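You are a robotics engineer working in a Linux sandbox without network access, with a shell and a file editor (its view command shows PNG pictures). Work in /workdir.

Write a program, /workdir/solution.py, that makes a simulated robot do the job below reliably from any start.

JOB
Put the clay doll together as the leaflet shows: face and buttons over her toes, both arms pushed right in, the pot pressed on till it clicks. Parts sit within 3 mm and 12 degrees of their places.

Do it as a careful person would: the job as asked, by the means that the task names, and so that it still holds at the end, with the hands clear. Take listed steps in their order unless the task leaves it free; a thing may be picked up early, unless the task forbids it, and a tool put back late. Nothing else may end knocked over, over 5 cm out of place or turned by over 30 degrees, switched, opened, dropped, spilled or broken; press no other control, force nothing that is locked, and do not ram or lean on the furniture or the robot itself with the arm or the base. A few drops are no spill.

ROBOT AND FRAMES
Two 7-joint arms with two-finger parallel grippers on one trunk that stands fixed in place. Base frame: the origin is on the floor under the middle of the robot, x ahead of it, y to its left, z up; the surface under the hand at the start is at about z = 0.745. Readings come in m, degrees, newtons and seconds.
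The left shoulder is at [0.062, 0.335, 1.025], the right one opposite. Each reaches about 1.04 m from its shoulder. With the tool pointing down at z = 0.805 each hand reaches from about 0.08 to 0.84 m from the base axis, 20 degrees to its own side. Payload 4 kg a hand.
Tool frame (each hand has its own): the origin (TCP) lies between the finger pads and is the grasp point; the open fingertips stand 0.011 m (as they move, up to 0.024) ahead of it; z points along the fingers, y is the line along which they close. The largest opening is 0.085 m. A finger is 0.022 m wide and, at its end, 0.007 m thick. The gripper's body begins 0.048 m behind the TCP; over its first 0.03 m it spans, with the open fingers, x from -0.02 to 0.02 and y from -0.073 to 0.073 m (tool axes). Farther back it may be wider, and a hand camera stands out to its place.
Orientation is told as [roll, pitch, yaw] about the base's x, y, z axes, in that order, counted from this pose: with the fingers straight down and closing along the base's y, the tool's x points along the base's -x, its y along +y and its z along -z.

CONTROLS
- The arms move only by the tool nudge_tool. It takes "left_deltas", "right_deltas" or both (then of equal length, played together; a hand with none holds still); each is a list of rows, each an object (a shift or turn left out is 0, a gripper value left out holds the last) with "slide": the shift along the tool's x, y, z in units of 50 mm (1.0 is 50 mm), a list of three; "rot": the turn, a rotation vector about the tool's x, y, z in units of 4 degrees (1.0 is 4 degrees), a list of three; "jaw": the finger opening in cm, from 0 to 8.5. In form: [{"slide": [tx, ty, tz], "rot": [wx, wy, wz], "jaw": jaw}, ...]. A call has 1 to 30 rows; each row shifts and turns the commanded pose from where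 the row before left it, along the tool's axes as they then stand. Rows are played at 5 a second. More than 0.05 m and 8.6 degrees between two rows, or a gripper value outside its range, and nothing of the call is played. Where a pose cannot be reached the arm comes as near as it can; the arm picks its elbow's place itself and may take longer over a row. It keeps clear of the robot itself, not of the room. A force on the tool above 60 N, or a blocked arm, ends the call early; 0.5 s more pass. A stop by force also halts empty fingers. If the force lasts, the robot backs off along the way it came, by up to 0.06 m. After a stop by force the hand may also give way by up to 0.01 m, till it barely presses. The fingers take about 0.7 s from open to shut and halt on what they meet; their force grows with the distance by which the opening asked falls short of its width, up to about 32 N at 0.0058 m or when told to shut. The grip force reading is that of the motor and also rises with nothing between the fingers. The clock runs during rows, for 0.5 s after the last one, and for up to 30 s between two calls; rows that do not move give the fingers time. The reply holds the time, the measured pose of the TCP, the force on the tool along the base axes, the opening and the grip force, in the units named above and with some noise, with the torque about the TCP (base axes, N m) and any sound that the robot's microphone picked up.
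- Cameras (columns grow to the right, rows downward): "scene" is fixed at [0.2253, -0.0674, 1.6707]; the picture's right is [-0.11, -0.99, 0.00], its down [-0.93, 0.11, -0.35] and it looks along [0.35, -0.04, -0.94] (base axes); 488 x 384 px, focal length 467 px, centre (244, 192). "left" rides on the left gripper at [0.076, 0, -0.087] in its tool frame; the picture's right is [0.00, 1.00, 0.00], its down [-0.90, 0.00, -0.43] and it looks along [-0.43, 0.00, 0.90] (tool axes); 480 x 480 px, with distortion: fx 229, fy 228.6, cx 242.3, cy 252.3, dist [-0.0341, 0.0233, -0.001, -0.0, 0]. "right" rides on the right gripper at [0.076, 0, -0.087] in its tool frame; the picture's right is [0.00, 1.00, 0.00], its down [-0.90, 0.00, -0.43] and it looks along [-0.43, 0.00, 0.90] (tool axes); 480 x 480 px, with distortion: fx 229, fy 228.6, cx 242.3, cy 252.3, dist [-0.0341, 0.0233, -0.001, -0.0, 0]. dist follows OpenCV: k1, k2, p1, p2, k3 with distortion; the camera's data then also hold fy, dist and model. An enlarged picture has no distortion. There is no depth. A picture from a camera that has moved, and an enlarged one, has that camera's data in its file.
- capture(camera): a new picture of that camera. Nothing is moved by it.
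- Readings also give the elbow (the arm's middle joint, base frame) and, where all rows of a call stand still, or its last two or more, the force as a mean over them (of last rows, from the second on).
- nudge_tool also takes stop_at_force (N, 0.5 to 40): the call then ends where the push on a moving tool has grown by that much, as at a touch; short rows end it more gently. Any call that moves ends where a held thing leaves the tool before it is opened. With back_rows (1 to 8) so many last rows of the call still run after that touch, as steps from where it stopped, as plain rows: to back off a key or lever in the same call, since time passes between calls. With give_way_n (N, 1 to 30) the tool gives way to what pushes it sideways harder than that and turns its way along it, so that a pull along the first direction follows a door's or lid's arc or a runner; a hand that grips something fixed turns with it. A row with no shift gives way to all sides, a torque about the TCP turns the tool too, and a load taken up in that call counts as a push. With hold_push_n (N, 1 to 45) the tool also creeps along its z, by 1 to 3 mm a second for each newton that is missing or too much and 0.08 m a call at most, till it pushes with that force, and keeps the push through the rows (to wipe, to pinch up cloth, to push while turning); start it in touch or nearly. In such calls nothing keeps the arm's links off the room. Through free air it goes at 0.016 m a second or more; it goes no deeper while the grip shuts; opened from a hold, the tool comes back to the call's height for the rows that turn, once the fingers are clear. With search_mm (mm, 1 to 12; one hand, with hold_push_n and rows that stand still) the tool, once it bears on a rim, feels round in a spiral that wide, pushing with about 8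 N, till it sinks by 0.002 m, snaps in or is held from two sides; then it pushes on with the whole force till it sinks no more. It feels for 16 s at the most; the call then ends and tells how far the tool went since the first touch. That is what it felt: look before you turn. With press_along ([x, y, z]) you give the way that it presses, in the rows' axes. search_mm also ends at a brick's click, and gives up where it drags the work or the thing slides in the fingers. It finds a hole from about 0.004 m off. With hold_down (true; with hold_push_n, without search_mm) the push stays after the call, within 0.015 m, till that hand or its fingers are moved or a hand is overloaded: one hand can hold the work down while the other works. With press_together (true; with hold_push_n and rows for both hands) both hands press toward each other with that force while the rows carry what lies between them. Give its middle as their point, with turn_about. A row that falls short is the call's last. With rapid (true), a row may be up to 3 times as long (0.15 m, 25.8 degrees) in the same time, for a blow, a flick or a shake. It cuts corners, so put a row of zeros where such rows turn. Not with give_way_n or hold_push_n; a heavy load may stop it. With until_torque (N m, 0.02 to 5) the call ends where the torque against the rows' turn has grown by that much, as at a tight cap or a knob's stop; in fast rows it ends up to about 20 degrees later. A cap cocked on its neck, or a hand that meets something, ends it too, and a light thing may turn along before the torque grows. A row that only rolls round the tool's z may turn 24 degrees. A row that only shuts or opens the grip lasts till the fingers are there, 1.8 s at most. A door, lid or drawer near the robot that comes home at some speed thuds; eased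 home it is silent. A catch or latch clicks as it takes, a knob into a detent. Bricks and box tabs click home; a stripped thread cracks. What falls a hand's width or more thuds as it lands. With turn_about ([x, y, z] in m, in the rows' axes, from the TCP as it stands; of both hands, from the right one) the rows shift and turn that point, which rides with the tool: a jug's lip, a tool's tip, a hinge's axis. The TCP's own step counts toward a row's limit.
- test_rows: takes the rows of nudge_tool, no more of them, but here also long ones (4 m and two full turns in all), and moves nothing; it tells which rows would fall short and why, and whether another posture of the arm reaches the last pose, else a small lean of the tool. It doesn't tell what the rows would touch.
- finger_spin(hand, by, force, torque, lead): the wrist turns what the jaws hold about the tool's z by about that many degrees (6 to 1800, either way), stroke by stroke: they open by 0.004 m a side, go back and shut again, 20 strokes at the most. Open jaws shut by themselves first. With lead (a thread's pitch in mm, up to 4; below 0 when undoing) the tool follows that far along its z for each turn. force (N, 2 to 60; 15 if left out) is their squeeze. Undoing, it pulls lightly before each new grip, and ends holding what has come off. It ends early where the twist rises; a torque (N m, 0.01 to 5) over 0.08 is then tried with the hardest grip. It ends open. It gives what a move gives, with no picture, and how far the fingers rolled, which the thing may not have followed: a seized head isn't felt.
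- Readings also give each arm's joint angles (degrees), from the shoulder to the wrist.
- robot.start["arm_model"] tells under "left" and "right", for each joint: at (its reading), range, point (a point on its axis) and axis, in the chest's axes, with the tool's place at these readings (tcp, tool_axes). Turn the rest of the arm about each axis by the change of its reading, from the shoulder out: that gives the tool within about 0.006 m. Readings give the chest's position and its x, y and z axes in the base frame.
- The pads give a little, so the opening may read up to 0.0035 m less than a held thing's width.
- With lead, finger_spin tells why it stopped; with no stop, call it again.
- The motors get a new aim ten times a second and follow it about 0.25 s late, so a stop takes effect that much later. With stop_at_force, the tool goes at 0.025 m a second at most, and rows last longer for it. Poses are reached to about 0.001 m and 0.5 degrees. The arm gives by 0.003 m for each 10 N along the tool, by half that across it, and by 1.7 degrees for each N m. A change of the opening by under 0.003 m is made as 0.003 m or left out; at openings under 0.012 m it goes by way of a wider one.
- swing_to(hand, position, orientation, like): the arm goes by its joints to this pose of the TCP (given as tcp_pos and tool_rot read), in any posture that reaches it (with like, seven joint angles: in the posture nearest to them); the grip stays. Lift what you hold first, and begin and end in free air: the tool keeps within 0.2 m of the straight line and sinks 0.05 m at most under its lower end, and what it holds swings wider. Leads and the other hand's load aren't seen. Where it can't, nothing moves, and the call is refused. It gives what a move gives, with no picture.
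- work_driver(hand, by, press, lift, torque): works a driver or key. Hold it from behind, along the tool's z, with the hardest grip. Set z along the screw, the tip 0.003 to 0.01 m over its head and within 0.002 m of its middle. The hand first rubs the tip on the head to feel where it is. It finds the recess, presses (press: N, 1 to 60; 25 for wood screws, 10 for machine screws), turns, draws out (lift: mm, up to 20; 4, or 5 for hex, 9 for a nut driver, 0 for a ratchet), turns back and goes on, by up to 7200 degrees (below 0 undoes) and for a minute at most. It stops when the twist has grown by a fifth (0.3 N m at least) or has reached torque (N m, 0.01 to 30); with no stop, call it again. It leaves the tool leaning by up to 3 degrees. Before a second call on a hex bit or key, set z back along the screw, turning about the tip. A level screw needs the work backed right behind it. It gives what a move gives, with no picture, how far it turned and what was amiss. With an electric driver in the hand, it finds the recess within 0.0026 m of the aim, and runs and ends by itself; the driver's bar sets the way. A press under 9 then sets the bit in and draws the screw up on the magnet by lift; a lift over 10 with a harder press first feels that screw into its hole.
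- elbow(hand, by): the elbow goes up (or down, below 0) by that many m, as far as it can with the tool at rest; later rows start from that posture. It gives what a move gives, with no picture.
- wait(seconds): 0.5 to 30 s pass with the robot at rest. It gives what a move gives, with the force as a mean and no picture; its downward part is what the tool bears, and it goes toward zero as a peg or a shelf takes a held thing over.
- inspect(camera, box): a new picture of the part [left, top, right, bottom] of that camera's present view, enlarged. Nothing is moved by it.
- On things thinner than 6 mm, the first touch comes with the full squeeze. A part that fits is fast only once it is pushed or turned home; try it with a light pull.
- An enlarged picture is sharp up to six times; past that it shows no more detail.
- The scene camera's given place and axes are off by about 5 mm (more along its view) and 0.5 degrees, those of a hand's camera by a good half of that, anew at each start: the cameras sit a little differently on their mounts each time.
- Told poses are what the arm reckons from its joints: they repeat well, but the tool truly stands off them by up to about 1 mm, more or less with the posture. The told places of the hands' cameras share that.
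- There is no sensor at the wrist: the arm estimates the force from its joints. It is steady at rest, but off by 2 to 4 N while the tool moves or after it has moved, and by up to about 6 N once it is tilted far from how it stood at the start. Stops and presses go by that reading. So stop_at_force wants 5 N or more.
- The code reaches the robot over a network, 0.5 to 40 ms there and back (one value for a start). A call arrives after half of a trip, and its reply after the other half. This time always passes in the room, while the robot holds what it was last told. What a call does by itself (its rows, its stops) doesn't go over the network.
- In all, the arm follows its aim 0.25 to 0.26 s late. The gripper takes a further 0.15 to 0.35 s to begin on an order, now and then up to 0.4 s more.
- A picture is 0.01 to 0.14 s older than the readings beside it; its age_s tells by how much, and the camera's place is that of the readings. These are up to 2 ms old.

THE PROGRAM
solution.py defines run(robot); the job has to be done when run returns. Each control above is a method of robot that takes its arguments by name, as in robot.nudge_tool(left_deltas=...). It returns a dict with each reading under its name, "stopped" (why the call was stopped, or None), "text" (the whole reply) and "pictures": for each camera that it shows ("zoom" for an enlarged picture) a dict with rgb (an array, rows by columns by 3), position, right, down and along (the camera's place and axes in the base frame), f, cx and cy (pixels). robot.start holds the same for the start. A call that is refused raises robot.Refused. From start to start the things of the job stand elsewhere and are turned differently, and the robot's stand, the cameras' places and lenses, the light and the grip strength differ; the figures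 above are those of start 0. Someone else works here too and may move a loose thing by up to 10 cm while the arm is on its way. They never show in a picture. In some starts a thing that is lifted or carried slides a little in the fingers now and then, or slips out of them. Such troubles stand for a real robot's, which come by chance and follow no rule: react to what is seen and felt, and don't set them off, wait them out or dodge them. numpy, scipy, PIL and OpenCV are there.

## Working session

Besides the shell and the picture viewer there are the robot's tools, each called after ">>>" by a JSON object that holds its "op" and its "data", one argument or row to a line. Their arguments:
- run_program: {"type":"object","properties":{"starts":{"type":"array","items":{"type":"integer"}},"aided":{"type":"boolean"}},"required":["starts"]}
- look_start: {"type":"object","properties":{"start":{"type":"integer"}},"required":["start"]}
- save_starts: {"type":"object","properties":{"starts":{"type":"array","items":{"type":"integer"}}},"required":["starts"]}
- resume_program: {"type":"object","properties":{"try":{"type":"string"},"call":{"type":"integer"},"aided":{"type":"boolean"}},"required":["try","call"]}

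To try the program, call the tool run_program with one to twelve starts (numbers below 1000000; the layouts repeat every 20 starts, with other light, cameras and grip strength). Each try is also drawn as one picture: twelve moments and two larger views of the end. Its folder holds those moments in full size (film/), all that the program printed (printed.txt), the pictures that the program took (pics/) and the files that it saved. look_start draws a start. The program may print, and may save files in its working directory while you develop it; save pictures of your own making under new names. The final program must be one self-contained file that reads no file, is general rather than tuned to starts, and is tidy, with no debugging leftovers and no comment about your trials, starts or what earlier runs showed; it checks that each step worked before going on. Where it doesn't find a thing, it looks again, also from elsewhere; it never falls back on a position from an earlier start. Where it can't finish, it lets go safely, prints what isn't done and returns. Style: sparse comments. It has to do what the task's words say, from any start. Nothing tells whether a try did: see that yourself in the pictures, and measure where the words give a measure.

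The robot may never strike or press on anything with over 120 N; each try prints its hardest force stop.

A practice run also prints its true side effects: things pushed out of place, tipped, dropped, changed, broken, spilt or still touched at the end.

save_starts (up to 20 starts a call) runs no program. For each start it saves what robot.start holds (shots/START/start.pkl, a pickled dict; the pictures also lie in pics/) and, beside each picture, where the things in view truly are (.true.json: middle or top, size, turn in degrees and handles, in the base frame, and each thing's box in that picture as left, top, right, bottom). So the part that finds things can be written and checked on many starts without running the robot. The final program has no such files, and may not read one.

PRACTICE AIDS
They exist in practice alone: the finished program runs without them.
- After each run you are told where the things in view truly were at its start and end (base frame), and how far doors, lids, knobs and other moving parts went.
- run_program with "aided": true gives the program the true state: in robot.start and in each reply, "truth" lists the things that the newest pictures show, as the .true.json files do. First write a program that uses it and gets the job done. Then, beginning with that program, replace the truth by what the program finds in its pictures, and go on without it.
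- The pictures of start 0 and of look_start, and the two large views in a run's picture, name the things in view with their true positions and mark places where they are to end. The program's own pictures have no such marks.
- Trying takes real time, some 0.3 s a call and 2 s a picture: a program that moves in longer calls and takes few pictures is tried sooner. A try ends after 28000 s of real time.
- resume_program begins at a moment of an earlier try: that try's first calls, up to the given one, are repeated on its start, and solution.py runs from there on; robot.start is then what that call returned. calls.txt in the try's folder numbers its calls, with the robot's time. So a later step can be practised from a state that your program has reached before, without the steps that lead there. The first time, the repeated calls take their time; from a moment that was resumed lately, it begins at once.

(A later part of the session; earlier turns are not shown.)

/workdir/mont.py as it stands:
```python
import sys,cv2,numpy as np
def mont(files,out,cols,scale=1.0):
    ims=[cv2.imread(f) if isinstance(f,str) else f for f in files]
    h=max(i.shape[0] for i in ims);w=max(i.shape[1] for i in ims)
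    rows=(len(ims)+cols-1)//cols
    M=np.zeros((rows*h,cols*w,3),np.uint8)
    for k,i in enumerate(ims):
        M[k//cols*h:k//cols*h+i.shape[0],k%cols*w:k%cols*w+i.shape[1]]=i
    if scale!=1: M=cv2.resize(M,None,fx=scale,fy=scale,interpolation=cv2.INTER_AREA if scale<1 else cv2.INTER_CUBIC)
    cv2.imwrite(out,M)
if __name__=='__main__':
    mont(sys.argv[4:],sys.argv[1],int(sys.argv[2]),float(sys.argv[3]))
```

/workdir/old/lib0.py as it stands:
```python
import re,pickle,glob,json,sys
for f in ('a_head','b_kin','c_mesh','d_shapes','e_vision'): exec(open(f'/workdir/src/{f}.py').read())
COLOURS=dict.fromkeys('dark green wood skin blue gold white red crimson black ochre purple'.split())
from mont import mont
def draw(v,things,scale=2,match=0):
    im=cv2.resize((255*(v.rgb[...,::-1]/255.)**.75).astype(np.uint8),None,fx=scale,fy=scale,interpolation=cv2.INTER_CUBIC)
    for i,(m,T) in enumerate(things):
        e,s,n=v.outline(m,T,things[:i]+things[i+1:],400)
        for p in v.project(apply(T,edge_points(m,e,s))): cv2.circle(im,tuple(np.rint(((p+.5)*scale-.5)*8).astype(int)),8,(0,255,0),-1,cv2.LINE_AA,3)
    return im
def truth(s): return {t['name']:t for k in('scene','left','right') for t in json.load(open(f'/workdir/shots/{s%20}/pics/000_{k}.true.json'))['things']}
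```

```bash
cd /workdir && cat src/e_vision.py src/f_parts.py
```

```text
# ---------------------------------------------------------------- vision

def camera_pose(picture):
    axes = np.stack([picture["right"], picture["down"], picture["along"]], 1)
    return pose(picture["position"], Rotation.from_matrix(axes).as_matrix())


def lookup(image, xy):
    """Interpolated values of an image at points (..., 2); 0 outside of it."""
    flat = np.asarray(xy, np.float32).reshape(-1, 2)
    padded = np.resize(flat, (-(-len(flat) // 1024), 1024, 2))
    values = cv2.remap(image, padded, None, cv2.INTER_LINEAR).reshape(padded.size // 2, -1)[:len(flat)]
    return values.reshape(xy.shape[:-1] + image.shape[2:])


def likeness(rgb):
    """For each known colour, how like it the pixels are: from -1 to 1."""
    r, g, b = np.moveaxis(np.float32(rgb) + 3, -1, 0)
    chroma, brightness = 3 * (r - g + 1j * (g - b)) / (r + g + b), np.maximum(np.maximum(r, g), b) / 255
    maps = np.empty((len(COLOURS), *r.shape), np.float32)
    for k, (first, last, width, (low, high)) in enumerate(COLOURS.values()):
        way = complex(*last) - complex(*first)
        d = (chroma - complex(*first)) / way
        like = np.exp(-0.5 * np.minimum(np.abs(d - d.real.clip(0, 1)) * abs(way) / width, 6) ** 2)
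        lit = (0.5 + 8 * np.minimum(brightness - low, high - brightness)).clip(0, 1)
        maps[k] = 2.2 * lit * like / (like + 0.1) - 1
    return maps


class View:
    """An undistorted picture with its camera's pose."""

    def __init__(self, picture, T, gains=1, screens=()):
        self.T, self.gains, self.screens = T, gains, list(screens)
        self.f, self.c = picture["f"], np.array([picture["cx"], picture["cy"]]) - 0.5
        self.rgb = np.ascontiguousarray(picture["rgb"], np.uint8)
        if picture.get("dist") is not None:
            K = np.array([[self.f, 0, self.c[0]], [0, self.f, self.c[1]], [0, 0, 1]])
            lens = K * [1, picture["fy"] / self.f, 1]
            self.rgb = cv2.undistort(self.rgb, lens, np.array(picture["dist"], float), None, K)
        self.size = np.array(self.rgb.shape[1::-1])
        self.groups = []

    def reduced(self, by):
        rgb = cv2.resize(self.rgb, None, fx=1 / by, fy=1 / by, interpolation=cv2.INTER_AREA)
        cx, cy = (self.c + 0.5) / by
        return View({"rgb": rgb, "f": self.f / by, "cx": cx, "cy": cy}, self.T, self.gains, self.screens)

    def of(self, *groups):
        """Sets what is to be fitted in this view: lists of things that are matched together."""
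        self.groups = [list(group) for group in groups]
        return self

    @cached_property
    def grain(self):
        tone = np.sqrt(cv2.GaussianBlur(self.rgb.astype(np.float32), (0, 0), 1.0) + 6)
        gx, gy = cv2.Scharr(tone, -1, 1, 0) / 32, cv2.Scharr(tone, -1, 0, 1) / 32
        return np.dstack([(gx * gx - gy * gy).sum(2), 2 * (gx * gy).sum(2)])

    @cached_property
    def likeness(self):
        return likeness(cv2.GaussianBlur(self.rgb, (0, 0), 0.8) * self.gains)

    def project(self, points):
        p = (points - self.T[:3, 3]) @ self.T[:3, :3]
        return self.f * p[..., :2] / np.maximum(p[..., 2:], 1e-3) + self.c

    def rays(self, pixels):
        d = (np.asarray(pixels, float) - self.c) / self.f
        return unit(np.concatenate([d, np.ones_like(d[..., :1])], -1) @ self.T[:3, :3].T)

    def on_level(self, pixels, z):
        d = self.rays(pixels)
        return self.T[:3, 3] + d * (z - self.T[2, 3]) / np.minimum(d[..., 2:], -1e-3)

    def inside(self, pixels, border=4):
        return ((pixels > border) & (pixels < self.size - 1 - border)).all(-1)

    def hidden(self, points):
        """Which points are hidden: by the fitted things as they stand now, by all else as it stood at the time."""
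        fitted = [thing for group in self.groups for thing in group]
        hidden = np.zeros(len(points), bool)
        for thing, T in [*((thing, thing.T) for thing in fitted), *(s for s in self.screens if s[0] not in fitted)]:
            back = inv(T)
            hidden[~hidden] = thing.mesh.hides(apply(back, self.T[:3, 3]), apply(back, points[~hidden]))
        return hidden

    def unexplained(self, sought):
        """1 where the picture shows nothing known but the bare board or table, else 0."""
        mask = np.ones(self.rgb.shape[:2], np.uint8)
        for thing, T in self.screens:
            if thing is not sought:
                mesh = thing.mesh
                corners = apply(T, mesh.vertices)[mesh.quads[mesh.colours != list(COLOURS).index("purple")]]
                ahead = ((corners - self.T[:3, 3]) @ self.T[:3, 2] > 0.02).all(1)
                for quad in np.rint(self.project(corners[ahead])).astype(np.int32):
                    cv2.fillConvexPoly(mask, quad, 0)
        return cv2.erode(mask, None).astype(np.float32)

    def edginess(self, pixels, normals):
        """How steeply the picture changes along the normals, and not across them."""
        g = lookup(self.grain, pixels)
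        nx, ny = normals[..., 0], normals[..., 1]
        along = g[..., 0] * (nx * nx - ny * ny) + g[..., 1] * 2 * nx * ny
        return np.sqrt(np.maximum(0, 3 * along - 2 * np.hypot(g[..., 0], g[..., 1])))

    def outline(self, thing, count=320):
        """Visible points on a thing's outlines and creases, and their normals in the picture."""
        mesh, T = thing.mesh, thing.T
        eye = apply(inv(T), self.T[:3, 3])
        facing = (((eye - mesh.middles) * mesh.normals).sum(1) > 0)[mesh.flanks]
        edges = np.flatnonzero((facing[:, 0] != facing[:, 1]) | (mesh.sharp & facing[:, 0]))
        ends = self.project(apply(T, mesh.vertices))[mesh.edges[edges]]
        lengths = np.minimum(np.linalg.norm(ends[:, 1] - ends[:, 0], axis=1), 3000)
        marks = np.arange(1, lengths.sum(), 2.5)
        k = np.searchsorted(np.cumsum(lengths), marks).clip(0, len(lengths) - 1)
        share = (1 - (np.cumsum(lengths)[k] - marks) / lengths[k])[:, None]
        corners = mesh.vertices[mesh.edges[edges[k]]]
        points = apply(T, corners[:, 0] * (1 - share) + corners[:, 1] * share)
        keep = np.flatnonzero(self.inside(self.project(points)))
        keep = keep[::max(1, len(keep) // count)]
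        k, points = k[keep], points[keep]
        normals = unit(ends[k, 1] - ends[k, 0])[:, ::-1] * [-1, 1] * np.where(facing[edges[k], :1], 1, -1)
        seen = ~self.hidden(points + 0.08 * MM * normals @ self.T[:3, :2].T)
        return points[seen], normals[seen]

    def match(self, pixels, normals, reach):
        """Where an outline lies in the picture: first shifted as a whole, then point by point."""
        if reach > 3:
            steps = np.linspace(-reach, reach, 2 * int(min(reach / 1.4, 22)) + 1)
            shifts = np.stack(np.meshgrid(steps, steps), -1).reshape(-1, 1, 2)
            e = self.edginess(pixels[::2] + shifts, normals[::2])
            score = (e / (e + 0.15)).mean(1) * (1 - 0.15 * (shifts[:, 0] ** 2).sum(1) / reach ** 2)
            pixels = pixels + shifts[score.argmax()]
        width = np.clip(reach / 2, 1.2, 4)
        offsets = np.arange(-20, 21) * 0.4
        line = pixels[:, None] + offsets[:, None] * normals[:, None]
        along = normals[:, None, ::-1] * [-1, 1]
        e = sum(self.edginess(line + t * along, normals[:, None]) for t in (-1.5, 0, 1.5)) / 3
        before, middle, after = e[:, :-2], e[:, 1:-1], e[:, 2:]
        strength = ((middle >= before) & (middle > after)) * middle ** 2 / (middle ** 2 + 0.1 ** 2)
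        best = np.arange(len(e)), (strength * np.exp(-0.5 * (offsets[1:-1] / width) ** 2)).argmax(1)
        fine = 0.2 * (before[best] - after[best]) / np.minimum(before[best] + after[best] - 2 * middle[best], -1e-9)
        offset = offsets[1:-1][best[1]] + fine.clip(-0.2, 0.2)
        return pixels + offset[:, None] * normals, strength[best] * (np.abs(offset) < 2.5 * width)

    def support(self, thing):
        """For each visible point of a thing's outline, whether the picture has an edge there."""
        points, normals = self.outline(thing)
        if len(points) < 10:
            return np.zeros(0, bool)
        pixels = self.project(points)
        found, strength = self.match(pixels, normals, 3)
        allowed = 0.8 + 0.1 * MM * self.f / np.linalg.norm(points - self.T[:3, 3], axis=1)
        return (np.linalg.norm(found - pixels, axis=1) < allowed) & (strength > 0.4)


def agreement(views, thing):
    """The share of a thing's outline that the pictures bear out."""
    support = np.concatenate([view.support(thing) for view in views])
    return support.sum() / max(len(support), 30)


def colouring(views, thing):
    """The share of a thing's visible surface that has its colour in the pictures."""
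    points, colours, _, _ = thing.mesh.looks
    points, right = apply(thing.T, points + thing.mesh.centre), []
    for view in views:
        pixels = view.project(points)
        seen = view.inside(pixels) & ~view.hidden(points)
        column, row = np.rint(pixels[seen]).astype(int).T
        like = likeness(cv2.GaussianBlur(view.rgb, (0, 0), 0.8)[row, column] * view.gains)
        right.extend(like[colours[seen], np.arange(len(row))] > -0.5)
    return np.sum(right) / max(len(right), 10)


def present(views, thing):
    edges = agreement(views, thing)
    return edges > 0.35 and edges + 0.5 * colouring(views, thing) > 0.65


class Play:
    """How far some things or views may shift (mm) and turn (degrees) together: in a frame, or each in its own."""

    def __init__(self, members, mm, degrees, frame=None):
        self.members, self.frame = list(members), frame
        self.spread = np.concatenate([np.ones(3) * mm * MM, np.radians(np.ones(3) * degrees)]) + 1e-7

    def slopes(self, member, points, gradients):
        if member not in self.members:
            return np.zeros((len(points), 6))
        F = member.T if self.frame is None else self.frame
        return np.hstack([gradients @ F[:3, :3], np.cross(points - F[:3, 3], gradients) @ F[:3, :3]])

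    def move(self, step):
        for member in self.members:
            F = member.T if self.frame is None else self.frame
            T = F @ twist(step) @ inv(F) @ member.T
            member.T = pose(T[:3, 3], Rotation.from_matrix(T[:3, :3]).as_matrix())


def misfits(view, group, plays, reach):
    """For points of a group's outline: how the plays move them, their distance from an edge, its weight and noise."""
    outlines = [view.outline(thing) for thing in group]
    points, normals = (np.vstack(pieces) for pieces in zip(*outlines))
    if len(points) < 15:
        return None
    pixels = view.project(points)
    scale = (points - view.T[:3, 3]) @ view.T[:3, 2] / view.f
    found, strength = view.match(pixels, normals, reach / np.median(scale))
    gradients = np.column_stack([normals, -((pixels - view.c) * normals).sum(1) / view.f]) @ view.T[:3, :3].T
    cuts = np.cumsum([len(outline[0]) for outline in outlines])[:-1]
    pieces = list(zip(group, np.split(points, cuts), np.split(gradients, cuts)))
    slopes = [np.vstack([play.slopes(*piece) for piece in pieces]) - play.slopes(view, points, gradients)
              for play in plays]
    return np.hstack(slopes), ((pixels - found) * normals).sum(1) * scale, strength, np.hypot(0.6 * scale, 0.06 * MM)


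def fit(views, plays, reaches=(3, 1.5, 0.7, 0.3)):
    """Moves things and views within their plays till the outlines lie on edges; reaches (mm) say how far to look."""
    stiffness = np.concatenate([play.spread for play in plays]) ** -2.0
    moved = np.zeros(len(stiffness))
    for reach in np.array(reaches) * MM:
        rows = [row for view in views for group in view.groups if (row := misfits(view, group, plays, reach))]
        if not rows:
            return
        J, errors, strength, noise = (np.concatenate(column) for column in zip(*rows))
        step = np.zeros(len(moved))
        for k in range(7):
            width = np.maximum(noise, reach * 0.55 ** k)
            weights = 0.12 * strength / (width ** 2 + (errors + J @ step) ** 2) * np.sqrt(width / noise)
            step = -np.linalg.solve(J.T @ (J * weights[:, None]) + np.diag(stiffness),
                                    J.T @ (errors * weights) + stiffness * moved)
        moved += step
        for play, part in zip(plays, step.reshape(-1, 6)):
            play.move(part)


def follow(views, thing, mm=3, degrees=8):
    """Refits a thing that may have moved a little: ever wider, then from guesses about the best. False if it is gone."""
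    start, results, rng = thing.T, [], np.random.default_rng(0)
    small = [view.reduced(2).of([thing]) for view in views]
    for k, reaches in enumerate([(), (3, 2, 1), (8, 4, 2, 1.5, 1)] + [(3, 2, 1)] * 25):
        thing.T = start if k < 3 else best_of(results)
        play = Play([thing], mm, degrees, pose(thing.centre))
        play.move(0.6 * play.spread * rng.normal(size=6) * (k >= 3))
        fit(small, [play], reaches)
        fit(views, [Play([thing], np.divide(mm, 2), np.divide(degrees, 2), pose(thing.centre))], (1, 0.5, 0.3))
        results.append((agreement(views, thing) - 0.012 * min(k, 4), thing.T))
        if results[-1][0] > 0.78:
            break
    thing.T = best_of(results)
    return present(views, thing)


def colour_scores(mesh, view, maps, R, centres):
    """For many poses of a mesh (axes and centre): the area that shows the right colour, less that which doesn't."""
    points, colours, sides, shown = mesh.looks
    toward = np.einsum("ni,nij->nj", unit(view.T[:3, 3] - centres), R)
    blend = np.maximum(0, toward @ sides.T - 0.93)
    pixels = view.project(points @ R.transpose(0, 2, 1) + centres[:, None])
    column, row = np.rint(pixels).astype(int).clip(0, view.size - 1).transpose(2, 0, 1)
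    return ((blend / blend.sum(1, keepdims=True)) @ shown * maps[colours, row, column]).sum(1) / shown.sum(1).mean()


def likely_poses(thing, views, centre, count):
    """Distinct poses near a place in which a thing's colours suit the pictures, with their scores."""
    rng = np.random.default_rng(0)
    maps = [np.minimum(view.likeness, 1.2 * view.unexplained(thing) - 0.2) for view in views]

    def scores(R, centres):
        return sum(colour_scores(thing.mesh, *pair, R, centres) for pair in zip(views, maps)) / len(views)

    for scatter, kept in ((8 * MM, 15), (0.7 * MM, 45)):
        R, centres = Rotation.random(2000, rng).as_matrix(), centre + scatter * rng.normal(size=(2000, 3))
        best = np.argsort(-scores(R, centres))[:kept]
        for size in 0.85 ** np.arange(12):
            steps = size * rng.normal(size=(kept * 16, 6)) * (np.arange(kept * 16) % 16 > 0)[:, None]
            R = Rotation.from_rotvec(0.2 * steps[:, 3:]).as_matrix() @ np.repeat(R[best], 16, 0)
            centres = np.repeat(centres[best], 16, 0) + (MM + scatter / 4) * steps[:, :3]
            score = scores(R, centres)
            best = score.reshape(kept, 16).argmax(1) + 16 * np.arange(kept)
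        centre = centres[score.argmax()]
    found = []
    for k in best[np.argsort(-score[best])]:
        T = pose(centres[k] - R[k] @ thing.mesh.centre, R[k])
        if all(gap(T, other)[1] > 14 for other, _ in found):
            found.append((T, score[k]))
    return found[:count]


def best_of(results):
    return max(results, key=lambda result: result[0])[1]


def recognise(thing, views, centre):
    """Sets a thing's pose from two close views of a place."""
    views = [view.of([thing]) for view in views]
    small = [view.reduced(2).of([thing]) for view in views]
    results = []
    for thing.T, colours in likely_poses(thing, small, centre, 8):
        fit(small, [Play([thing], 5, 30, pose(thing.centre))], (2, 1.5, 1, 1))
        fit(views, [Play([thing], 3, 10, pose(thing.centre))], (0.8, 0.5))
        results.append((agreement(views, thing) + 0.7 * colours, thing.T))
    thing.T = best_of(results)
    fit(views, [Play([thing], 3, 10, pose(thing.centre)), Play(views[1:], 0.5, 0)], (1.5, 0.5, 0.3))
    T, results = thing.T, []
    for angle in range(0, 90, 5) if thing.turns == 4 else [0]:
        thing.T = T @ pose(R=turn(EZ, angle))
        fit(views, [Play([thing], 2, 5, pose(thing.centre))], (0.5, 0.3))
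        results.append((agreement(views, thing), thing.T))
    thing.T = best_of(results)


def table_grid(spacing):
    return np.stack(np.meshgrid(np.arange(0.12, 1, spacing), np.arange(-0.7, 0.7, spacing), [0], indexing="ij"), -1)[:, :, 0]


def sightings(thing, views, board):
    """Places where a patch of the thing's size shows its colours, the likeliest first."""
    mesh, spacing = thing.mesh, 2.5 * MM
    _, colours, _, shown = mesh.looks
    shares = np.bincount(colours, shown.sum(0), len(COLOURS)) / shown.sum()
    radius = np.sqrt(shown.sum(1).mean() / np.pi) / spacing
    grid = table_grid(spacing) + (TABLE + BOARD[2] / 2 + min(np.ptp(mesh.vertices, axis=0).min() / 2, 15 * MM)) * EZ
    sums = 0
    for view in views:
        like = view.likeness[shares > 0.15].max(0).clip(0, 1)
        busy = (np.linalg.norm(view.grain, axis=2) > 0.1).astype(np.float32)
        layers = np.dstack([like, busy, np.ones_like(like)]) * view.unexplained(thing)[..., None]
        sums += lookup(layers, view.project(grid))

    def mean(layer, width):
        blurred = cv2.GaussianBlur(sums, (0, 0), width * radius)
        return blurred[..., layer] / (blurred[..., 2] + 0.15)

    score = (mean(0, 0.5) - 1.4 * mean(0, 2)) * np.minimum(1, 8 * mean(1, 0.8))
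    wide = np.ones((int(3 * radius),) * 2, np.uint8)
    too_large = cv2.morphologyEx((mean(0, 0.3) > 0.25).astype(np.uint8), cv2.MORPH_OPEN, wide)
    score *= 1 - 0.7 * cv2.dilate(too_large, wide)
    off_board = np.maximum(0, np.abs(apply(inv(board.T), grid)) - BOARD)[..., :2]
    score *= (score > 0.03) / (1 + (off_board ** 2).sum(2) / 0.08 ** 2)
    places = []
    while len(places) < 3 and score.max() > 0:
        places.append(grid.reshape(-1, 3)[score.argmax()])
        score[np.linalg.norm(grid - places[-1], axis=2) < mesh.radius + 15 * MM] = 0
    return places

# ---------------------------------------------------------------- the doll's parts

class Thing:
    """A shape and its pose in the base frame; the pose doesn't count while the thing is lost."""

    def __init__(self, name, mesh, spacing=2.5 * MM, T=None):
        self.name, self.mesh, self.T = name, mesh, T
        self.cloud = mesh.cloud(spacing)
        self.turns, self.lost = 1, T is None

    @property
    def centre(self):
        return apply(self.T, self.mesh.centre)

    @property
    def points(self):
        return apply(self.T, self.cloud)


class Part(Thing):
    """A part with its place on the doll (mm), in how many turns about z it looks alike, and how it can be pinched."""

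    def __init__(self, name, mesh, place, turns, pinches):
        super().__init__(name, mesh)
        self.place, self.turns, self.pinches = np.array(place) * MM, turns, pinches
        self.side = np.sign(place[1])
        self.snaps = bool(self.side) or name == "pot"
        self.flat = np.ptp(mesh.vertices[:, 2]) < 10 * MM
        self.outward = self.side * EY if self.side else EZ
        self.depth = PEG if self.side else ROD_TIP - self.place[2]
        if self.side:
            self.home = pose(np.array([50, -200 + 13 * self.side, 47.5]) * MM, turn(EX, -1.9 * self.side))
        else:
            self.home = pose(np.array([*SEATS[name], 8]) * MM)

    @cached_property
    def grips(self):
        """Tool poses in the part's frame, with their openings and their costs."""
        grips = []
        for centre, axis, width, cost, spots in self.pinches:
            hand = gripper(width * MM + 1.5 * MM)
            down = unit(np.cross(axis, np.cross(axis, EZ + 0.001 * EX)))
            for sign, angle, (across, deep, risk) in product((1, -1), range(0, 360, 8 if self.side else 12), spots):
                z = turn(axis, angle) @ down
                R = np.stack([np.cross(sign * axis, z), sign * axis, z], 1)
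                G = pose(np.array(centre) * MM - R @ [across * MM, 0, fingertip(width * MM) - deep * MM], R)
                if not self.side or hand.room(apply(inv(G), self.cloud)) > -0.2 * MM:
                    grips.append((G, width * MM, cost + risk))
        return tuple(np.array(column, float) for column in zip(*grips))

    def distrust(self, grip):
        """Makes the grips dearer that are like one that has failed."""
        grips, _, risks = self.grips
        risks += 1.5 * (np.einsum("nij,ij->n", grips[:, :3, :3], grip[:3, :3]) > 2.9)

    def face_up(self, up=EZ):
        """A ring is alike on both faces, so the upper one counts as its top."""
        if self.flat and self.T[:3, 2] @ up < 0:
            self.T = self.T @ pose(2 * self.mesh.centre, turn(EX, 180))


def make_parts():
    """The parts in the leaflet's order. A pinch: middle, axis, width, cost, and spots on the pad with their costs."""
    edge = [(7.3, 3.7, 0.6), (-7.3, 3.7, 0.6), (0, 4, 0.6)]
    inner = [(5.5, 5.5, 0.3), (-5.5, 5.5, 0.3), (0, 10, 0)]

    def round_about(height, width, spots, cost=0, step=15):
        return [((0, 0, height), turn(EZ, a) @ EX, width, cost, spots) for a in range(0, 180, step)]

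    def ring(name, height, place, radius, colour, trim):
        pinches = round_about(height - 2.5, 2 * radius, edge) + round_about(height - 1.3, 2 * radius, edge, 1, 30)
        return Part(name, make_ring(radius, height, colour, trim), (0, 0, place), 4, pinches)

    def arm(name, side, limb, bangle):
        line = smooth(limb, 14)
        pinches = [((0, 6 * side, 0), turn(EY, a) @ EX, 13.7, abs(a) / 30, edge + inner) for a in (0, -20, 20)]
        for k, angle in product((3, 7, 10), range(0, 180, 30)):
            ahead = line[k + 1] - line[k - 1]
            pinches.append((line[k], turn(ahead, angle) @ unit(np.cross(ahead, EY)), 10, k / 2, edge + inner))
        return Part(name, make_arm(side, limb, bangle), SOCKET * [1, side, 1] + 72 * EZ, 1, pinches)

    bodice = [((0, 0, 19), EX, 25, 0, inner), ((0, 0, 21), EY, 33.5, 0.7, inner), ((0, 0, 16), EZ, 32, 1, inner)]
    slanted = [((0, 0, 17), turn(EZ, a) @ turn(EX, b) @ EY, 38, 0.8, inner[2:])
               for a in range(-40, 41, 20) for b in (-40, -20, 20, 40)]
    pot = round_about(11, 29.7, edge + inner) + [((0, 0, 11), turn(EZ, a) @ turn(EY, b) @ EX, 29, b / 15, edge)
                                          for a in range(0, 360, 30) for b in (15, 30)]
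    bun = [((22, 0, 14), turn(EX, a) @ EY, 14.7, 2, edge) for a in range(0, 180, 30)]
    head = round_about(17, 38, inner)[3:10] + slanted + bun + [((0, 0, 17), EZ, 34, 1, inner[2:]),
                                                             ((4.9, 0, 15.5), EX, 48, 2, inner)]
    return [Part("skirt", make_skirt(), (0, 0, 14), 4, round_about(9, 57, inner, 0, 30)),
            ring("belt", 8, 64, 14.55, "gold", beads(16, 14, 4, 1.5, "green")),
            Part("bodice", make_bodice(), (0, 0, 72), 1, bodice),
            ring("necklace", 7, 104, 11.05, "white", beads(16, 10.1, 3.5, 2.1, "white")),
            Part("head", make_head(), (0, 0, 111), 1, head),
            ring("pad", 7, 145, 12.55, "red", beads(12, 12, 3.5, 1.2, "gold")),
            Part("pot", make_pot(), (0, 0, 152.3), 24, pot),
            arm("raised arm", 1, [(0.1, 6.8, 0.1), (-0.5, 17.25, 16.4), (-1, 17, 35.4), (0, 9.55, 56.65)], (166, 175)),
            arm("lowered arm", -1, [(-2.1, -7.2, -1.2), (-0.3, -14.2, -12.7), (-6.5, -14.8, -21.9), (-15.9, -11.05, -27.75)],
                (158, 169))]
```

```bash
cd /workdir && cat dbg.py lib0.py; cat sm; ./lg 034_start36 785 860 'nudge' | cut -c1-220 | head -80
```

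```text
# ---- development only
import resource,time,pickle,traceback,sys
np.set_printoptions(precision=2,suppress=True,linewidth=200)
D=dict(cell=None,n=0,calls=0,verbose=0,pics=1,truth={})
def log(*a): print(f"[{D['calls']} {D['cell'].readings['time']:.0f}s]",*a,flush=True)
def ypr(T): return Rotation.from_matrix(T[:3,:3]).as_euler('xyz',degrees=True)
def draw(v):
    im=(255*(v.rgb[...,::-1]/255.)**.75).astype(np.uint8).copy()
    for g in v.groups:
      for t in g:
        for p,o in zip(v.project(v.outline(t)[0]),v.support(t)): cv2.circle(im,tuple(np.rint(p*8).astype(int)),6,(0,255,0) if o else (255,255,0),-1,cv2.LINE_AA,3)
    return im
def shot(views,tag):
    if not D['pics']: return
    ims=[cv2.resize(draw(v),(480,480)) for v in views];cols=min(len(ims),6);ims+=[ims[0]*0]*(-len(ims)%cols)
    cv2.imwrite(f"d{D['calls']:04d}_{D['n']:03d}_{tag.replace(' ','_')}.jpg",np.vstack([np.hstack(ims[k:k+cols]) for k in range(0,len(ims),cols)]));D['n']+=1
def tru(t):
    for n,x in D['truth'].items():
        if n.endswith(t.name): return f"TRUE d{(t.centre-x['centre'])*1000} yaw {x['yaw']+90} tilt {x['tilt']}"
    return ''
def desc(t): return f"{t.name} {t.T[:3,3]*1000} {ypr(t.T)} {tru(t)}"
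def wrap(owner,name,after=None,before=None):
    f=owner[name] if isinstance(owner,dict) else getattr(owner,name)
    def g(*a,**k):
        if before: before(*a,**k)
        try: r=f(*a,**k)
        except Trouble as e:
            if not hasattr(e,'told'): e.told=1;log('TROUBLE in',name,':',e);D['args']=[x for x in a if isinstance(x,np.ndarray)];save_state(D['cell'],'')
            raise
        if after: after(r,*a,**k)
        return r
    if isinstance(owner,dict): owner[name]=g
    else: setattr(owner,name,g)
wrap(Cell,'__init__',lambda r,s,*a:D.update(cell=s))
def _call(r,s,c,**k):
    D['calls']+=1
    for t in r.get('truth') or []: D['truth'][t['name']]=t
    ex={k:v for k,v in r.items() if k=='heard' or 'reach' in k or k=='stopped' and v}
    if ex: log('  !',c,ex)
wrap(Cell,'call',_call)
def _play(r,a,poses,jaw=None):
    if D['verbose'] or np.abs(a.force).max()>9 and sys._getframe(3).f_code.co_name not in('step','close_in') or sys._getframe(3).f_code.co_name=='draw_out' and np.abs(a.force).max()>4.5: log('   ',a.name[0],sys._getframe(2).f_code.co_name,len(poses),a.tool[:3,3]*1000,'off',(a.tool[:3,3]-a.aim[:3,3])*1000,f'{gap(a.tool,a.aim)[1]:.1f}','F',a.force,'w',a.opening)
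wrap(Arm,'play',_play)
def _travel(r,s,a,goal):
    q=a.chain.postures(goal[None]);z=goal[:3,2]
    if D['verbose']>=0: log('  travel',a.name,goal[:3,3]*1000,f'az {np.degrees(np.arctan2(z[1],z[0])):.0f} tilt {np.degrees(np.arccos(-z[2])):.0f} cam {goal[2,0]:.1f}',np.degrees(a.joints).round(),np.degrees(q[0][0]-a.joints).round(),q[1])
wrap(Cell,'travel',_travel)
wrap(Cell,'take_view')
def _present(r,views,t):
    log('present' if r else 'ABSENT',f'{agreement(views,t):.2f} {colouring(views,t):.2f}',desc(t));shot(views,t.name)
wrap(globals(),'present',_present)
wrap(globals(),'sightings',lambda r,t,views,l:(log('sightings',t.name,np.array(r)*1000),shot(views,'over')))
wrap(Lookout,'calibrate',lambda r,s,a:(log('trim',a.name,a.trim[:3,3]*1000,ypr(a.trim),np.array([agreement([v],g[0]) for v in r for g in v.groups])),shot(r,'fingers')))
wrap(Lookout,'inspect_kit',lambda r,s,f:[log('trim',a.name,a.trim[:3,3]*1000,ypr(a.trim)) for a in s.arms]+[])
wrap(Lookout,'find_leaflet',lambda r,s,views:(log(desc(s.board),desc(s.leaflet)),shot([v.of([s.leaflet],[s.board]) for v in views],'leaflet')))
def _rel(now,f,*k):
    s=f.job;p=f.part;R=inv(s.seat(p))@p.T;views=f.own_views+f.side_views+now
    log('  REL',R[:3,3]*1000,ypr(R),'doll',ypr(s.plinth.T)[2].round(1),tru(s.plinth));shot(views,'rel')
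wrap(Fitting,'measure',_rel)
def _step(r,f,way,offset=0,steering=0):
    a=f.arm;m=(a.tool-f.station(f.out))[:3,3]*1000;x=''
    if f.part.side and D['truth']:
        b,p=D['truth']['doll bodice'],D['truth'][f.part.name];x=f"bod {(b['centre']-f.job.parts[2].centre)*1000} t{b['tilt']} rel {np.subtract(p['centre'],b['centre'])*1000} H {f.helper.force} tilt {p['tilt']} yaw {p['yaw']-b['yaw']:.0f} w {a.opening*1000:.1f} by {(b['centre']-f.job.parts[2].centre)[1]*1000:.0f}"
    log(f'   out {f.out*1000:.1f} push {f.push:.1f} miss',m.round(1),f'{gap(a.tool,f.station(0))[1]:.1f} F',a.force,x)
wrap(Fitting,'step',_step)
def _close(r,q,way,wiggle=0):
    j=q.job;x='';T=D['truth']
    if T:
        b=T['doll bodice'];x=f"t{b['tilt']} y{b['yaw']+90:.0f} "+' '.join(f"{np.subtract(T[n]['centre'],b['centre'])*1000} t{T[n]['tilt']} y{T[n]['yaw']-b['yaw']:.0f}" for n in('raised arm','lowered arm') if np.linalg.norm(np.subtract(T[n]['centre'],b['centre']))<.07)
    log(f"   gain {q.gain*1000:.1f} push {q.push:.1f}{'~' if wiggle else ''}",*((q.tips-q.start)*1000).round(1),*[f'{a.opening*1000:.1f}' for a in j.arms],x)
wrap(Squeeze,'close_in',_close)
def _grasp(s,a,p,g,w,play):
    z=(p.T@g)[:3,2];log('GRASP',p.name,a.name,f'az {np.degrees(np.arctan2(z[1],z[0])):.0f} tilt {np.degrees(np.arccos(-z[2])):.0f}','axis',g[:3,1],'centre in tool',apply(inv(g),p.mesh.centre)*1000)
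wrap(Handler,'grasp',lambda r,s,a,*k:log('  shut',a.opening,a.force),_grasp)
import glob,os
def save_state(j,tag):
    st=dict(start=j.robot.start,readings={k:v for k,v in j.readings.items() if k!='pictures'},things={t.name:(t.T,t.lost) for t in (j.board,j.leaflet,j.plinth,*j.parts)},
      doll=[t.name for t in j.doll],arms=[(a.aim,a.trim,a.gains,a.load and a.load.name,a.grip) for a in j.arms],calls=D['calls'],truth=D['truth'],args=D.get('args'))
    pickle.dump(st,open(f"state_{D['calls']}.pkl",'wb'));tag and log('=== SAVED',tag)
class Proxy:
    def __init__(s,r,start): s.r,s.start=r,start
    def __getattr__(s,k): return getattr(s.r,k)
def restore(st,robot):
    j=Job0(Proxy(robot,st['start']));j.readings.update(st['readings']);by={t.name:t for t in (j.board,j.leaflet,j.plinth,*j.parts)}
    for n,(T,l) in st['things'].items(): by[n].T,by[n].lost=T,l
    j.doll=[by[n] for n in st['doll']]
    for a,(a.aim,a.trim,a.gains,l,a.grip) in zip(j.arms,st['arms']): a.load=by.get(l)
    D.update(calls=st['calls'],truth=st['truth']);j.survey=lambda:None
    return j
wrap(Job,'survey',lambda r,j:save_state(j,'survey'))
wrap(Job,'put_on',lambda r,j,p:D.get('saved')==D['calls'] or (save_state(j,p.name),D.update(saved=D['calls'])))
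Job0=Job
def Job(robot):
    s=robot.start
    if s['time']<1: return Job0(robot)
    for f in sorted(glob.glob('/workdir/runs/*/state_*.pkl'),key=os.path.getmtime)[::-1]:
        st=pickle.load(open(f,'rb'));r=st['readings']
        if abs(r['time']-s['time'])<3 and all(np.abs(np.subtract(r[h+'_joint angles'],s[h+'_joint angles'])).max()<0.5 for h in HANDS):
            print('restored',f);return restore(st,robot)
    raise SystemExit('no state')
wrap(Lookout,'check_seat',lambda r,s,a,p:log('SEAT',p.name,r,np.array(s.misfit(p))*[1000,1000,1]))
wrap(Fitting,'back_out',lambda r,f:log('BACKED OUT',bool(f.arm.load)))
for n in('put_down','hand_over','find','find_doll'): wrap(Job0,n,None,lambda *a,n=n:log('>>>',n.upper()))
wrap(Job0,'put_on');wrap(Fitting,'carry_out')
wrap(Fitting,'brace',lambda r,f:log('  braced',f.helper.opening,f.helper.force,f.arm.force))
run0=run
def run(robot):
    t=time.time();out=sys.stdout;sys.stdout=open('log.txt','w')
    try: run0(robot)
    except Exception: traceback.print_exc(file=sys.stdout);raise
    finally:
        sys.stdout.close();sys.stdout=out
        print(' | '.join(l.strip()[:70].replace('Trying again: ','') for l in open('log.txt') if l[0] not in '[ ')[-500:],f'{time.time()-t:.0f}s cpu {time.process_time():.0f}s {resource.getrusage(0).ru_maxrss//1024}MB')
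import re,pickle,glob,json,sys,time
for f in sorted(glob.glob('/workdir/src/*.py')): exec(compile(open(f).read(),f,'exec'))
from mont import mont
np.set_printoptions(precision=2,suppress=True,linewidth=200)
def draw(v,scale=1):
    im=cv2.resize((255*(v.rgb[...,::-1]/255.)**.75).astype(np.uint8),None,fx=scale,fy=scale,interpolation=cv2.INTER_CUBIC)
    for g in v.groups:
      for t in g:
        P=v.outline(t)[0];ok=v.support(t)
        for p,o in zip(v.project(P),ok): cv2.circle(im,tuple(np.rint(((p+.5)*scale-.5)*8).astype(int)),7,(0,255,0) if o else (255,255,0),-1,cv2.LINE_AA,3)
    return im
def truth(s): return {t['name']:t for k in('scene','left','right') for t in json.load(open(f'/workdir/shots/{s%20}/pics/000_{k}.true.json'))['things']}
class FakeRobot:
    class Refused(Exception): pass
def load(f):
    st=pickle.load(open(glob.glob('/workdir/runs/'+f)[0],'rb'));r=FakeRobot();r.start=st['start']
    j=Job(r);j.readings.update(st['readings']);by={t.name:t for t in (j.board,j.leaflet,j.plinth,*j.parts)}
    for n,(T,l) in st['things'].items(): by[n].T,by[n].lost=T,l
    j.doll=[by[n] for n in st['doll']]
    for a,(a.aim,a.trim,a.gains,l,a.grip) in zip(j.arms,st['arms']): a.load=by.get(l)
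    j.args=st.get('args')
    return j
def azt(T): z=T[:3,2];return f'az {np.degrees(np.arctan2(z[1],z[0])):.0f} tilt {np.degrees(np.arccos(-z[2])):.0f} cam {T[2,0]:.1f}'
#!/bin/bash
# sm NNN: summary of the end of each start of a run
for d in /workdir/runs/$1_start*; do f=$d/log.txt; [ -f $f ] || continue; echo "== $(basename $d) $(grep -c TROUBLE $f) troubles, $(grep -c HAND_OVER $f) handovers"; (grep gain $f | tail -1; grep SEAT $f | tail -2 | cut -d' ' -f4- | tr '\n' ' '; echo) | sed -E 's/ +/ /g; s/\[ /[/g; s/ \]/]/g; s/^\[[0-9]+ [0-9]+s\] //'; done
[785 1463s] out 0.9 push 3.5 miss [0.1 0.6 -0.] 0.1 F [-1.8 -0.4 4.2] 
[788 1470s] travel right [450. -407.42 1040.] az 75 tilt 20 cam 0.3 [-56. 19. -40. 93. -8. 73. 95.] [11. -3. 16. 0. -6. 1. 6.] [0.]
[790 1481s] travel left [423.91 -104.04 975.74] az -30 tilt 45 cam -0.7 [62. 20. 2. 115. 77. 21. 80.] [-22. 3. -29. -1. 9. 11. -6.] [0.51]
[791 1481s] present 0.69 0.94 plinth [478.42 -134.77 753.75] [-0.04 -0.04 2.13] d[1.37 0.28 -1.25] yaw 2.0 tilt 0
[792 1481s] present 0.91 0.72 pot [478.33 -134.59 906.05] [0.33 0.04 2.3] d[1.35 0.33 -1.45] yaw 123.0 tilt 0
[792 1481s] SEAT pot True [0. 0.08 0.41]
[792 1481s] === SAVED pot
[792 1481s] GRASP raised arm left az -105 tilt 52 axis [-0.86 0.45 -0.25] centre in tool [21.54 -8.42 15.28]
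[796 1510s] travel left [540.77 -263.29 842.81] az -105 tilt 52 cam 0.7 [19. 72. -40. 55. -16. 45. 106.] [3. -2. 9. 0. -12. 2. 7.] [0.04]
[797 1510s] present 0.84 0.64 raised arm [533.43 -320.16 808.] [-1.94 0.11 -0.] d[5.48 0.87 4.85] yaw 0.0 tilt 2
[799 1512s] TROUBLE in grasp : the raised arm isn't where it was
Trying again: the raised arm isn't where it was.
[802 1522s] travel left [450. 500. 1040.] az -75 tilt 20 cam 0.3 [-50. 23. -20. 83. -11. 81. 109.] [-1. -0. -1. 1. -0. -1. 0.] [0.]
[805 1530s] travel right [424.16 -108.77 935.68] az 0 tilt 35 cam -0.6 [8. 21. -52. 128. 76. 46. 65.] [11. -4. 15. -0. -4. -7. 4.] [0.29]
[806 1530s] present 0.77 0.91 plinth [476.1 -135.84 753.7] [-0.03 -0.04 1.9] d[-0.95 -0.8 -1.3] yaw 2.0 tilt 0
[807 1530s] ABSENT 0.18 0.07 raised arm [473.98 -119.35 847.77] [-1.71 0.65 -1.25] d[-53.56 201.56 44.65] yaw 0.0 tilt 2
[807 1530s] ABSENT 0.23 0.06 raised arm [476.12 -111.23 848.26] [-1.31 -0.9 0.48] d[-52.35 209.5 45.18] yaw 0.0 tilt 2
[807 1530s] SEAT raised arm False [8.47 1.05 1.71]
[807 1530s] >>> FIND
[810 1540s] travel right [450. -407.42 1040.] az 75 tilt 20 cam 0.3 [-54. 19. -37. 93. -9. 73. 96.] [9. -2. 13. 0. -5. 1. 5.] [0.]
[813 1540s] sightings raised arm [[537.5 -317.5 756.9]
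[814 1544s] travel right [538.06 -348.39 866.31] az 90 tilt 25 cam 0.4 [-39. 45. -37. 91. 0. 55. 100.] [7. -3. 12. 0. -10. 1. 9.] [0.]
[816 1550s] travel right [577.88 -340.61 860.77] az 150 tilt 15 cam -0.3 [-2. 48. 6. 70. -11. 76. -20.] [-13. 2. -27. -1. 19. -0. -14.] [0.]
[817 1550s] ABSENT 0.00 0.57 raised arm [521.73 -314.82 745.44] [-3.03 2.85 -143.45] d[-2.84 -7.66 -57.88] yaw 0.0 tilt 2
[818 1557s] travel right [610.56 -285.89 866.31] az 90 tilt 25 cam 0.4 [-28. 50. -35. 78. 2. 58. 92.] [4. -2. 9. 0. -8. 1. 6.] [0.]
[821 1565s] travel right [586.88 -294.75 860.77] az 60 tilt 15 cam -0.3 [10. 38. 23. 95. -37. 50. -88.] [-23. -0. -36. -1. 29. -7. -24.] [0.]
[822 1565s] ABSENT 0.29 0.22 raised arm [595.73 -270.95 757.26] [-134.04 -9.45 6.42] d[69.82 58.6 -95.64] yaw 0.0 tilt 2
[826 1579s] travel right [539.96 -42.56 866.31] az 150 tilt 25 cam 0.4 [5. 61. -40. 57. 13. 83. 115.] [1. -1. 3. -0. -3. 0. 2.] [0.]
[830 1586s] travel right [472.91 -26.89 889.05] az 0 tilt 35 cam -0.6 [37. 30. -21. 115. 75. 39. 64.] [-10. 3. -14. -1. 4. 8. -2.] [0.]
[831 1586s] ABSENT 0.19 0.33 raised arm [523.08 -21.48 774.22] [-145.86 -35.63 -0.22] d[10.17 302.59 -76.78] yaw 0.0 tilt 2
[833 1594s] travel right [450. -407.42 1040.] az 75 tilt 20 cam 0.3 [-35. 15. -11. 94. -18. 75. 105.] [-10. 1. -13. -0. 4. -1. -4.] [0.]
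[834 1600s] travel left [512.92 11.03 974.4] az -60 tilt 25 cam 0.4 [12. 26. -22. 95. -4. 40. 32.] [-13. 4. -22. 0. 19. -0. -16.] [0.]
[837 1600s] sightings raised arm [[572.5 202.5 756.9]
[838 1604s] travel left [572.99 234.07 866.06] az -90 tilt 25 cam 0.4 [-24. 46. -35. 88. -1. 52. 89.] [4. -2. 7. 1. -7. -0. 5.] [0.]
[840 1608s] travel left [526.58 202.63 860.61] az 0 tilt 15 cam -0.3 [-7. 34. -36. 109. 44. 36. 124.] [1. -0. 1. 0. 0. -1. -1.] [0.]
[841 1608s] ABSENT 0.25 0.75 raised arm [632.32 207.72 740.77] [-17.63 16.17 103.21] d[89.14 525.01 -66.22] yaw 0.0 tilt 2
[842 1615s] travel left [667.99 226.57 866.06] az -90 tilt 25 cam 0.4 [-17. 56. -32. 64. 1. 64. 87.] [2. -1. 5. 1. -5. -1. 3.] [0.]
[845 1623s] travel left [644.53 235.27 860.61] az -60 tilt 15 cam -0.3 [16. 44. 23. 82. -36. 55. -98.] [-21. -0. -37. -0. 31. -7. -23.] [0.]
[846 1623s] ABSENT 0.28 0.69 raised arm [609.92 200.63 740.83] [69.86 11.51 117.9] d[101.12 528.19 -74.41] yaw 0.0 tilt 2
[848 1633s] travel left [450. 500. 1040.] az -75 tilt 20 cam 0.3 [-50. 23. -20. 83. -11. 81. 108.] [-0. -0. 0. 1. -1. -1. 1.] [0.]
[849 1636s] travel right [553.06 -323.39 866.31] az 90 tilt 25 cam 0.4 [-24. 41. -15. 90. -17. 57. 112.] [-6. 2. -11. 0. 8. -2. -7.] [0.]
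[851 1642s] travel right [592.88 -315.61 860.77] az 150 tilt 15 cam -0.3 [9. 51. 24. 67. -24. 81. -14.] [-21. 1. -46. -1. 33. -3. -22.] [0.]
[852 1642s] ABSENT 0.12 0.33 raised arm [548.31 -285.1 785.43] [-162.31 -28.72 -172.14] d[-30.53 -3.29 -68.82] yaw 5.0 tilt 3
[853 1649s] travel right [450. -407.42 1040.] az 75 tilt 20 cam 0.3 [-28. 15. -2. 94. -20. 76. 107.] [-16. 2. -21. -1. 6. -2. -6.] [0.]
[854 1652s] travel right [506.65 -277. 974.65] az 45 tilt 25 cam 0.4 [-11. 14. -5. 111. -27. 42. 69.] [-23. 3. -29. -1. 13. -3. -12.] [0.]
[857 1652s] sightings raised arm [[490. -90. 756.9]
[860 1660s] travel right [542.91 -103.48 883.78] az 165 tilt 5 cam 0.1 [11. 44. -23. 77. 13. 67. 131.] [-7. 3. -14. -1. 11. 3. -8.] [0.]
```

```bash
cd /workdir && ./lg 034_start36 852 2000 'travel' | cut -c1-170 | grep -E 'ABSENT|present|TROUBLE|!|Trying' | awk '{print}' | sed -E 's/\[[-0-9. ]+\] \[[-0-9. ]+\]//' | head -70; ls runs/034_start36 | head -20; cat runs/034_start36/printed.txt | tail -5 | cut -c1-600
```

```text
[852 1642s] ABSENT 0.12 0.33 raised arm  d[-30.53 -3.29 -68.82] yaw 5.0 tilt 3
[865 1666s] present 0.80 0.30 raised arm  d[-75.71 171.34 -76.72] yaw 5.0 tilt 3
[874 1686s] ABSENT 0.31 0.65 raised arm  d[1.31 -21.74 -68.46] yaw 5.0 tilt 3
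[881 1705s] ABSENT 0.37 0.56 raised arm  d[-2.99 -44.73 -54.25] yaw 5.0 tilt 3
[892 1734s] present 0.44 0.84 raised arm  d[0.84 -34.22 -54.2] yaw 5.0 tilt 3
[903 1758s] ABSENT 0.22 0.06 raised arm  d[-62.34 199.01 -79.09] yaw 5.0 tilt 3
[910 1774s] ABSENT 0.03 0.00 raised arm  d[-2.51 130.65 -93.87] yaw 5.0 tilt 3
[922 1805s] ABSENT 0.20 0.32 raised arm  d[48.78 266.25 -105.97] yaw 5.0 tilt 3
[930 1826s] ABSENT 0.12 0.33 raised arm  d[26.1 -4.07 -79.92] yaw 5.0 tilt 3
[938 1850s] ABSENT 0.15 0.41 raised arm  d[67.18 -62.96 -65.23] yaw 5.0 tilt 3
[938 1850s] TROUBLE in find : the raised arm is nowhere to be seen
Trying again: the raised arm is nowhere to be seen.
[944 1869s] ABSENT 0.06 0.15 plinth  d[-22.18 -10.87 -0.52] yaw 7.0 tilt 0
[944 1869s] TROUBLE in check_seat : the doll isn't where it was
Trying again: the doll isn't where it was.
[954 1883s] present 0.73 0.91 plinth  d[-0.78 -0.18 -1.42] yaw 7.0 tilt 0
[959 1903s] present 0.80 0.93 plinth  d[-0.82 -0.31 -1.27] yaw 7.0 tilt 0
[960 1903s] ABSENT 0.23 0.06 raised arm  d[-69.45 192.01 45.05] yaw 5.0 tilt 3
[960 1903s] ABSENT 0.22 0.07 raised arm  d[-69.69 193.91 45.4] yaw 5.0 tilt 3
[971 1927s] ABSENT 0.31 0.83 raised arm  d[2.75 -34.11 -54.26] yaw 5.0 tilt 3
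[978 1950s] ABSENT 0.15 0.97 raised arm  d[-23.85 297.35 -92.83] yaw 5.0 tilt 3
[984 1970s] ABSENT 0.17 0.30 raised arm  d[14.76 14.84 -84.52] yaw 5.0 tilt 3
[996 2004s] present 0.42 0.83 raised arm  d[0.84 -32.49 -55.03] yaw 5.0 tilt 3
[1002 2023s] ABSENT 0.31 0.53 raised arm  d[11.83 444.03 -76.05] yaw 5.0 tilt 3
[1007 2039s] ABSENT 0.10 0.62 raised arm  d[120.28 516.19 -82.] yaw 5.0 tilt 3
[1018 2064s] ABSENT 0.31 0.66 raised arm  d[6.54 -26.65 -69.49] yaw 5.0 tilt 3
[1025 2083s] ABSENT 0.31 0.61 raised arm  d[-10.62 -40.95 -51.22] yaw 5.0 tilt 3
[1030 2099s] ABSENT 0.18 0.40 raised arm  d[-64.32 -101.74 -71.6] yaw 5.0 tilt 3
[1043 2136s] present 0.41 0.86 raised arm  d[2.83 -33.96 -54.28] yaw 5.0 tilt 3
[1050 2161s] ABSENT 0.09 0.48 raised arm  d[75.11 487.78 -97.55] yaw 5.0 tilt 3
[1055 2176s] present 0.37 0.58 raised arm  d[15.66 442.08 -86.33] yaw 5.0 tilt 3
[1065 2201s] ABSENT 0.20 0.10 raised arm  d[12.76 6.05 -77.95] yaw 5.0 tilt 3
[1073 2224s] ABSENT 0.27 0.58 raised arm  d[57.87 -84.34 -89.05] yaw 5.0 tilt 3
[1080 2246s] present 0.42 0.53 raised arm  d[5.82 443.89 -88.44] yaw 5.0 tilt 3
[1080 2246s] TROUBLE in find : the raised arm is nowhere to be seen
Trying again: the raised arm is nowhere to be seen.
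[1085 2260s] present 0.82 0.92 plinth  d[-0.61 -0.2 -1.24] yaw 7.0 tilt 0
[1086 2260s] ABSENT 0.26 0.07 raised arm  d[-68.96 192.38 45.73] yaw 5.0 tilt 3
[1086 2260s] ABSENT 0.26 0.07 raised arm  d[-68.97 192.44 45.84] yaw 5.0 tilt 3
[1097 2284s] present 0.42 0.85 raised arm  d[2.27 -33.97 -54.27] yaw 5.0 tilt 3
[1103 2304s] ABSENT 0.12 0.79 raised arm  d[-8.14 302.33 -93.63] yaw 5.0 tilt 3
[1109 2324s] ABSENT 0.09 0.21 raised arm  d[33.1 13.18 -95.11] yaw 4.0 tilt 3
[1121 2358s] present 0.47 0.87 raised arm  d[2.45 -33.18 -53.56] yaw 3.0 tilt 3
[1128 2380s] ABSENT 0.33 0.58 raised arm  d[16.19 443.49 -79.] yaw 3.0 tilt 3
[1133 2394s] ABSENT 0.19 0.44 raised arm  d[62.56 494.6 -77.64] yaw 3.0 tilt 3
[1145 2422s] ABSENT 0.33 0.68 raised arm  d[5.16 -22.03 -71.74] yaw 3.0 tilt 3
[1152 2440s] ABSENT 0.34 0.60 raised arm  d[-4.84 -43.57 -53.99] yaw 3.0 tilt 3
[1157 2457s] ABSENT 0.14 0.31 raised arm  d[-77.23 -100.6 -73.12] yaw 3.0 tilt 3
[1169 2492s] present 0.40 0.86 raised arm  d[1.54 -33.78 -54.4] yaw 3.0 tilt 3
[1176 2516s] ABSENT 0.15 0.44 raised arm  d[92.34 479.29 -97.23] yaw 3.0 tilt 3
[1181 2531s] ABSENT 0.25 0.66 raised arm  d[49.44 492.99 -51.64] yaw 3.0 tilt 3
[1191 2555s] ABSENT 0.12 0.32 raised arm  d[28.62 0.17 -85.86] yaw 3.0 tilt 3
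[1199 2576s] ABSENT 0.32 0.57 raised arm  d[55.45 -82.83 -88.36] yaw 3.0 tilt 3
[1207 2600s] ABSENT 0.18 0.40 raised arm  d[68.71 55.95 -60.93] yaw 8.0 tilt 3
[1207 2600s] TROUBLE in find : the raised arm is nowhere to be seen
Trying again: the raised arm is nowhere to be seen.
[1214 2621s] present 0.78 0.96 plinth  d[-0.3 -0.97 -1.29] yaw 7.0 tilt 0
[1215 2621s] ABSENT 0.23 0.08 raised arm  d[-67.84 194.99 46.56] yaw 8.0 tilt 2
[1215 2621s] ABSENT 0.27 0.19 raised arm  d[-67.42 193.46 45.37] yaw 8.0 tilt 2
[1226 2645s] present 0.38 0.81 raised arm  d[1.84 -31.82 -54.5] yaw 8.0 tilt 2
[1234 2667s] ABSENT 0.14 0.45 raised arm  d[27.88 4.47 -80.97] yaw 7.0 tilt 2
[1240 2688s] ABSENT 0.14 0.37 raised arm  d[-15.17 301.4 -88.68] yaw 7.0 tilt 2
[1251 2720s] present 0.45 0.83 raised arm  d[1.35 -31.29 -54.61] yaw 7.0 tilt 2
[1258 2741s] ABSENT 0.29 0.64 raised arm  d[22.88 444.01 -83.48] yaw 7.0 tilt 2
[1263 2757s] ABSENT 0.16 0.63 raised arm  d[118.41 524.54 -71.09] yaw 7.0 tilt 2
[1274 2781s] ABSENT 0.25 0.76 raised arm  d[-9.38 -25.97 -66.44] yaw 7.0 tilt 2
[1279 2796s] present 0.37 0.59 raised arm  d[-4.58 -42.52 -54.27] yaw 7.0 tilt 2
[1286 2814s] ABSENT 0.21 0.30 raised arm  d[44.33 67.4 -72.57] yaw 6.0 tilt 2
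[1298 2849s] present 0.41 0.87 raised arm  d[1.99 -31.32 -54.07] yaw 6.0 tilt 2
[1306 2874s] ABSENT 0.15 0.62 raised arm  d[122.45 513.39 -75.35] yaw 6.0 tilt 2
calls.txt
d0010_000_fingers.jpg
d0016_001_fingers.jpg
d0021_002_leaflet.jpg
d0055_003_plinth.jpg
d0055_004_skirt.jpg
d0055_005_belt.jpg
d0055_006_bodice.jpg
d0055_007_necklace.jpg
d0055_008_head.jpg
d0055_009_pad.jpg
d0055_010_pot.jpg
d0055_011_raised_arm.jpg
d0055_012_lowered_arm.jpg
d0058_013_over.jpg
d0065_014_head.jpg
d0070_015_over.jpg
d0074_016_pot.jpg
d0079_017_skirt.jpg
d0081_018_skirt.jpg
e pad isn't where it was. | the pad isn't where it was. | the pad isn't where it was. | the raised arm isn't where it was. | the raised arm is nowhere to be seen. | the doll isn't where it was. | the raised arm is nowhere to be seen. | the raised arm is nowhere to be seen. | the raised arm is nowhere to be seen. | the raised arm is nowhere to be seen. | the raised arm is nowhere to be seen. | the raised arm is nowhere to be seen. | Not done: raised arm, lowered arm (the doll isn't where it was). 4178s cpu 473s 396MB
```

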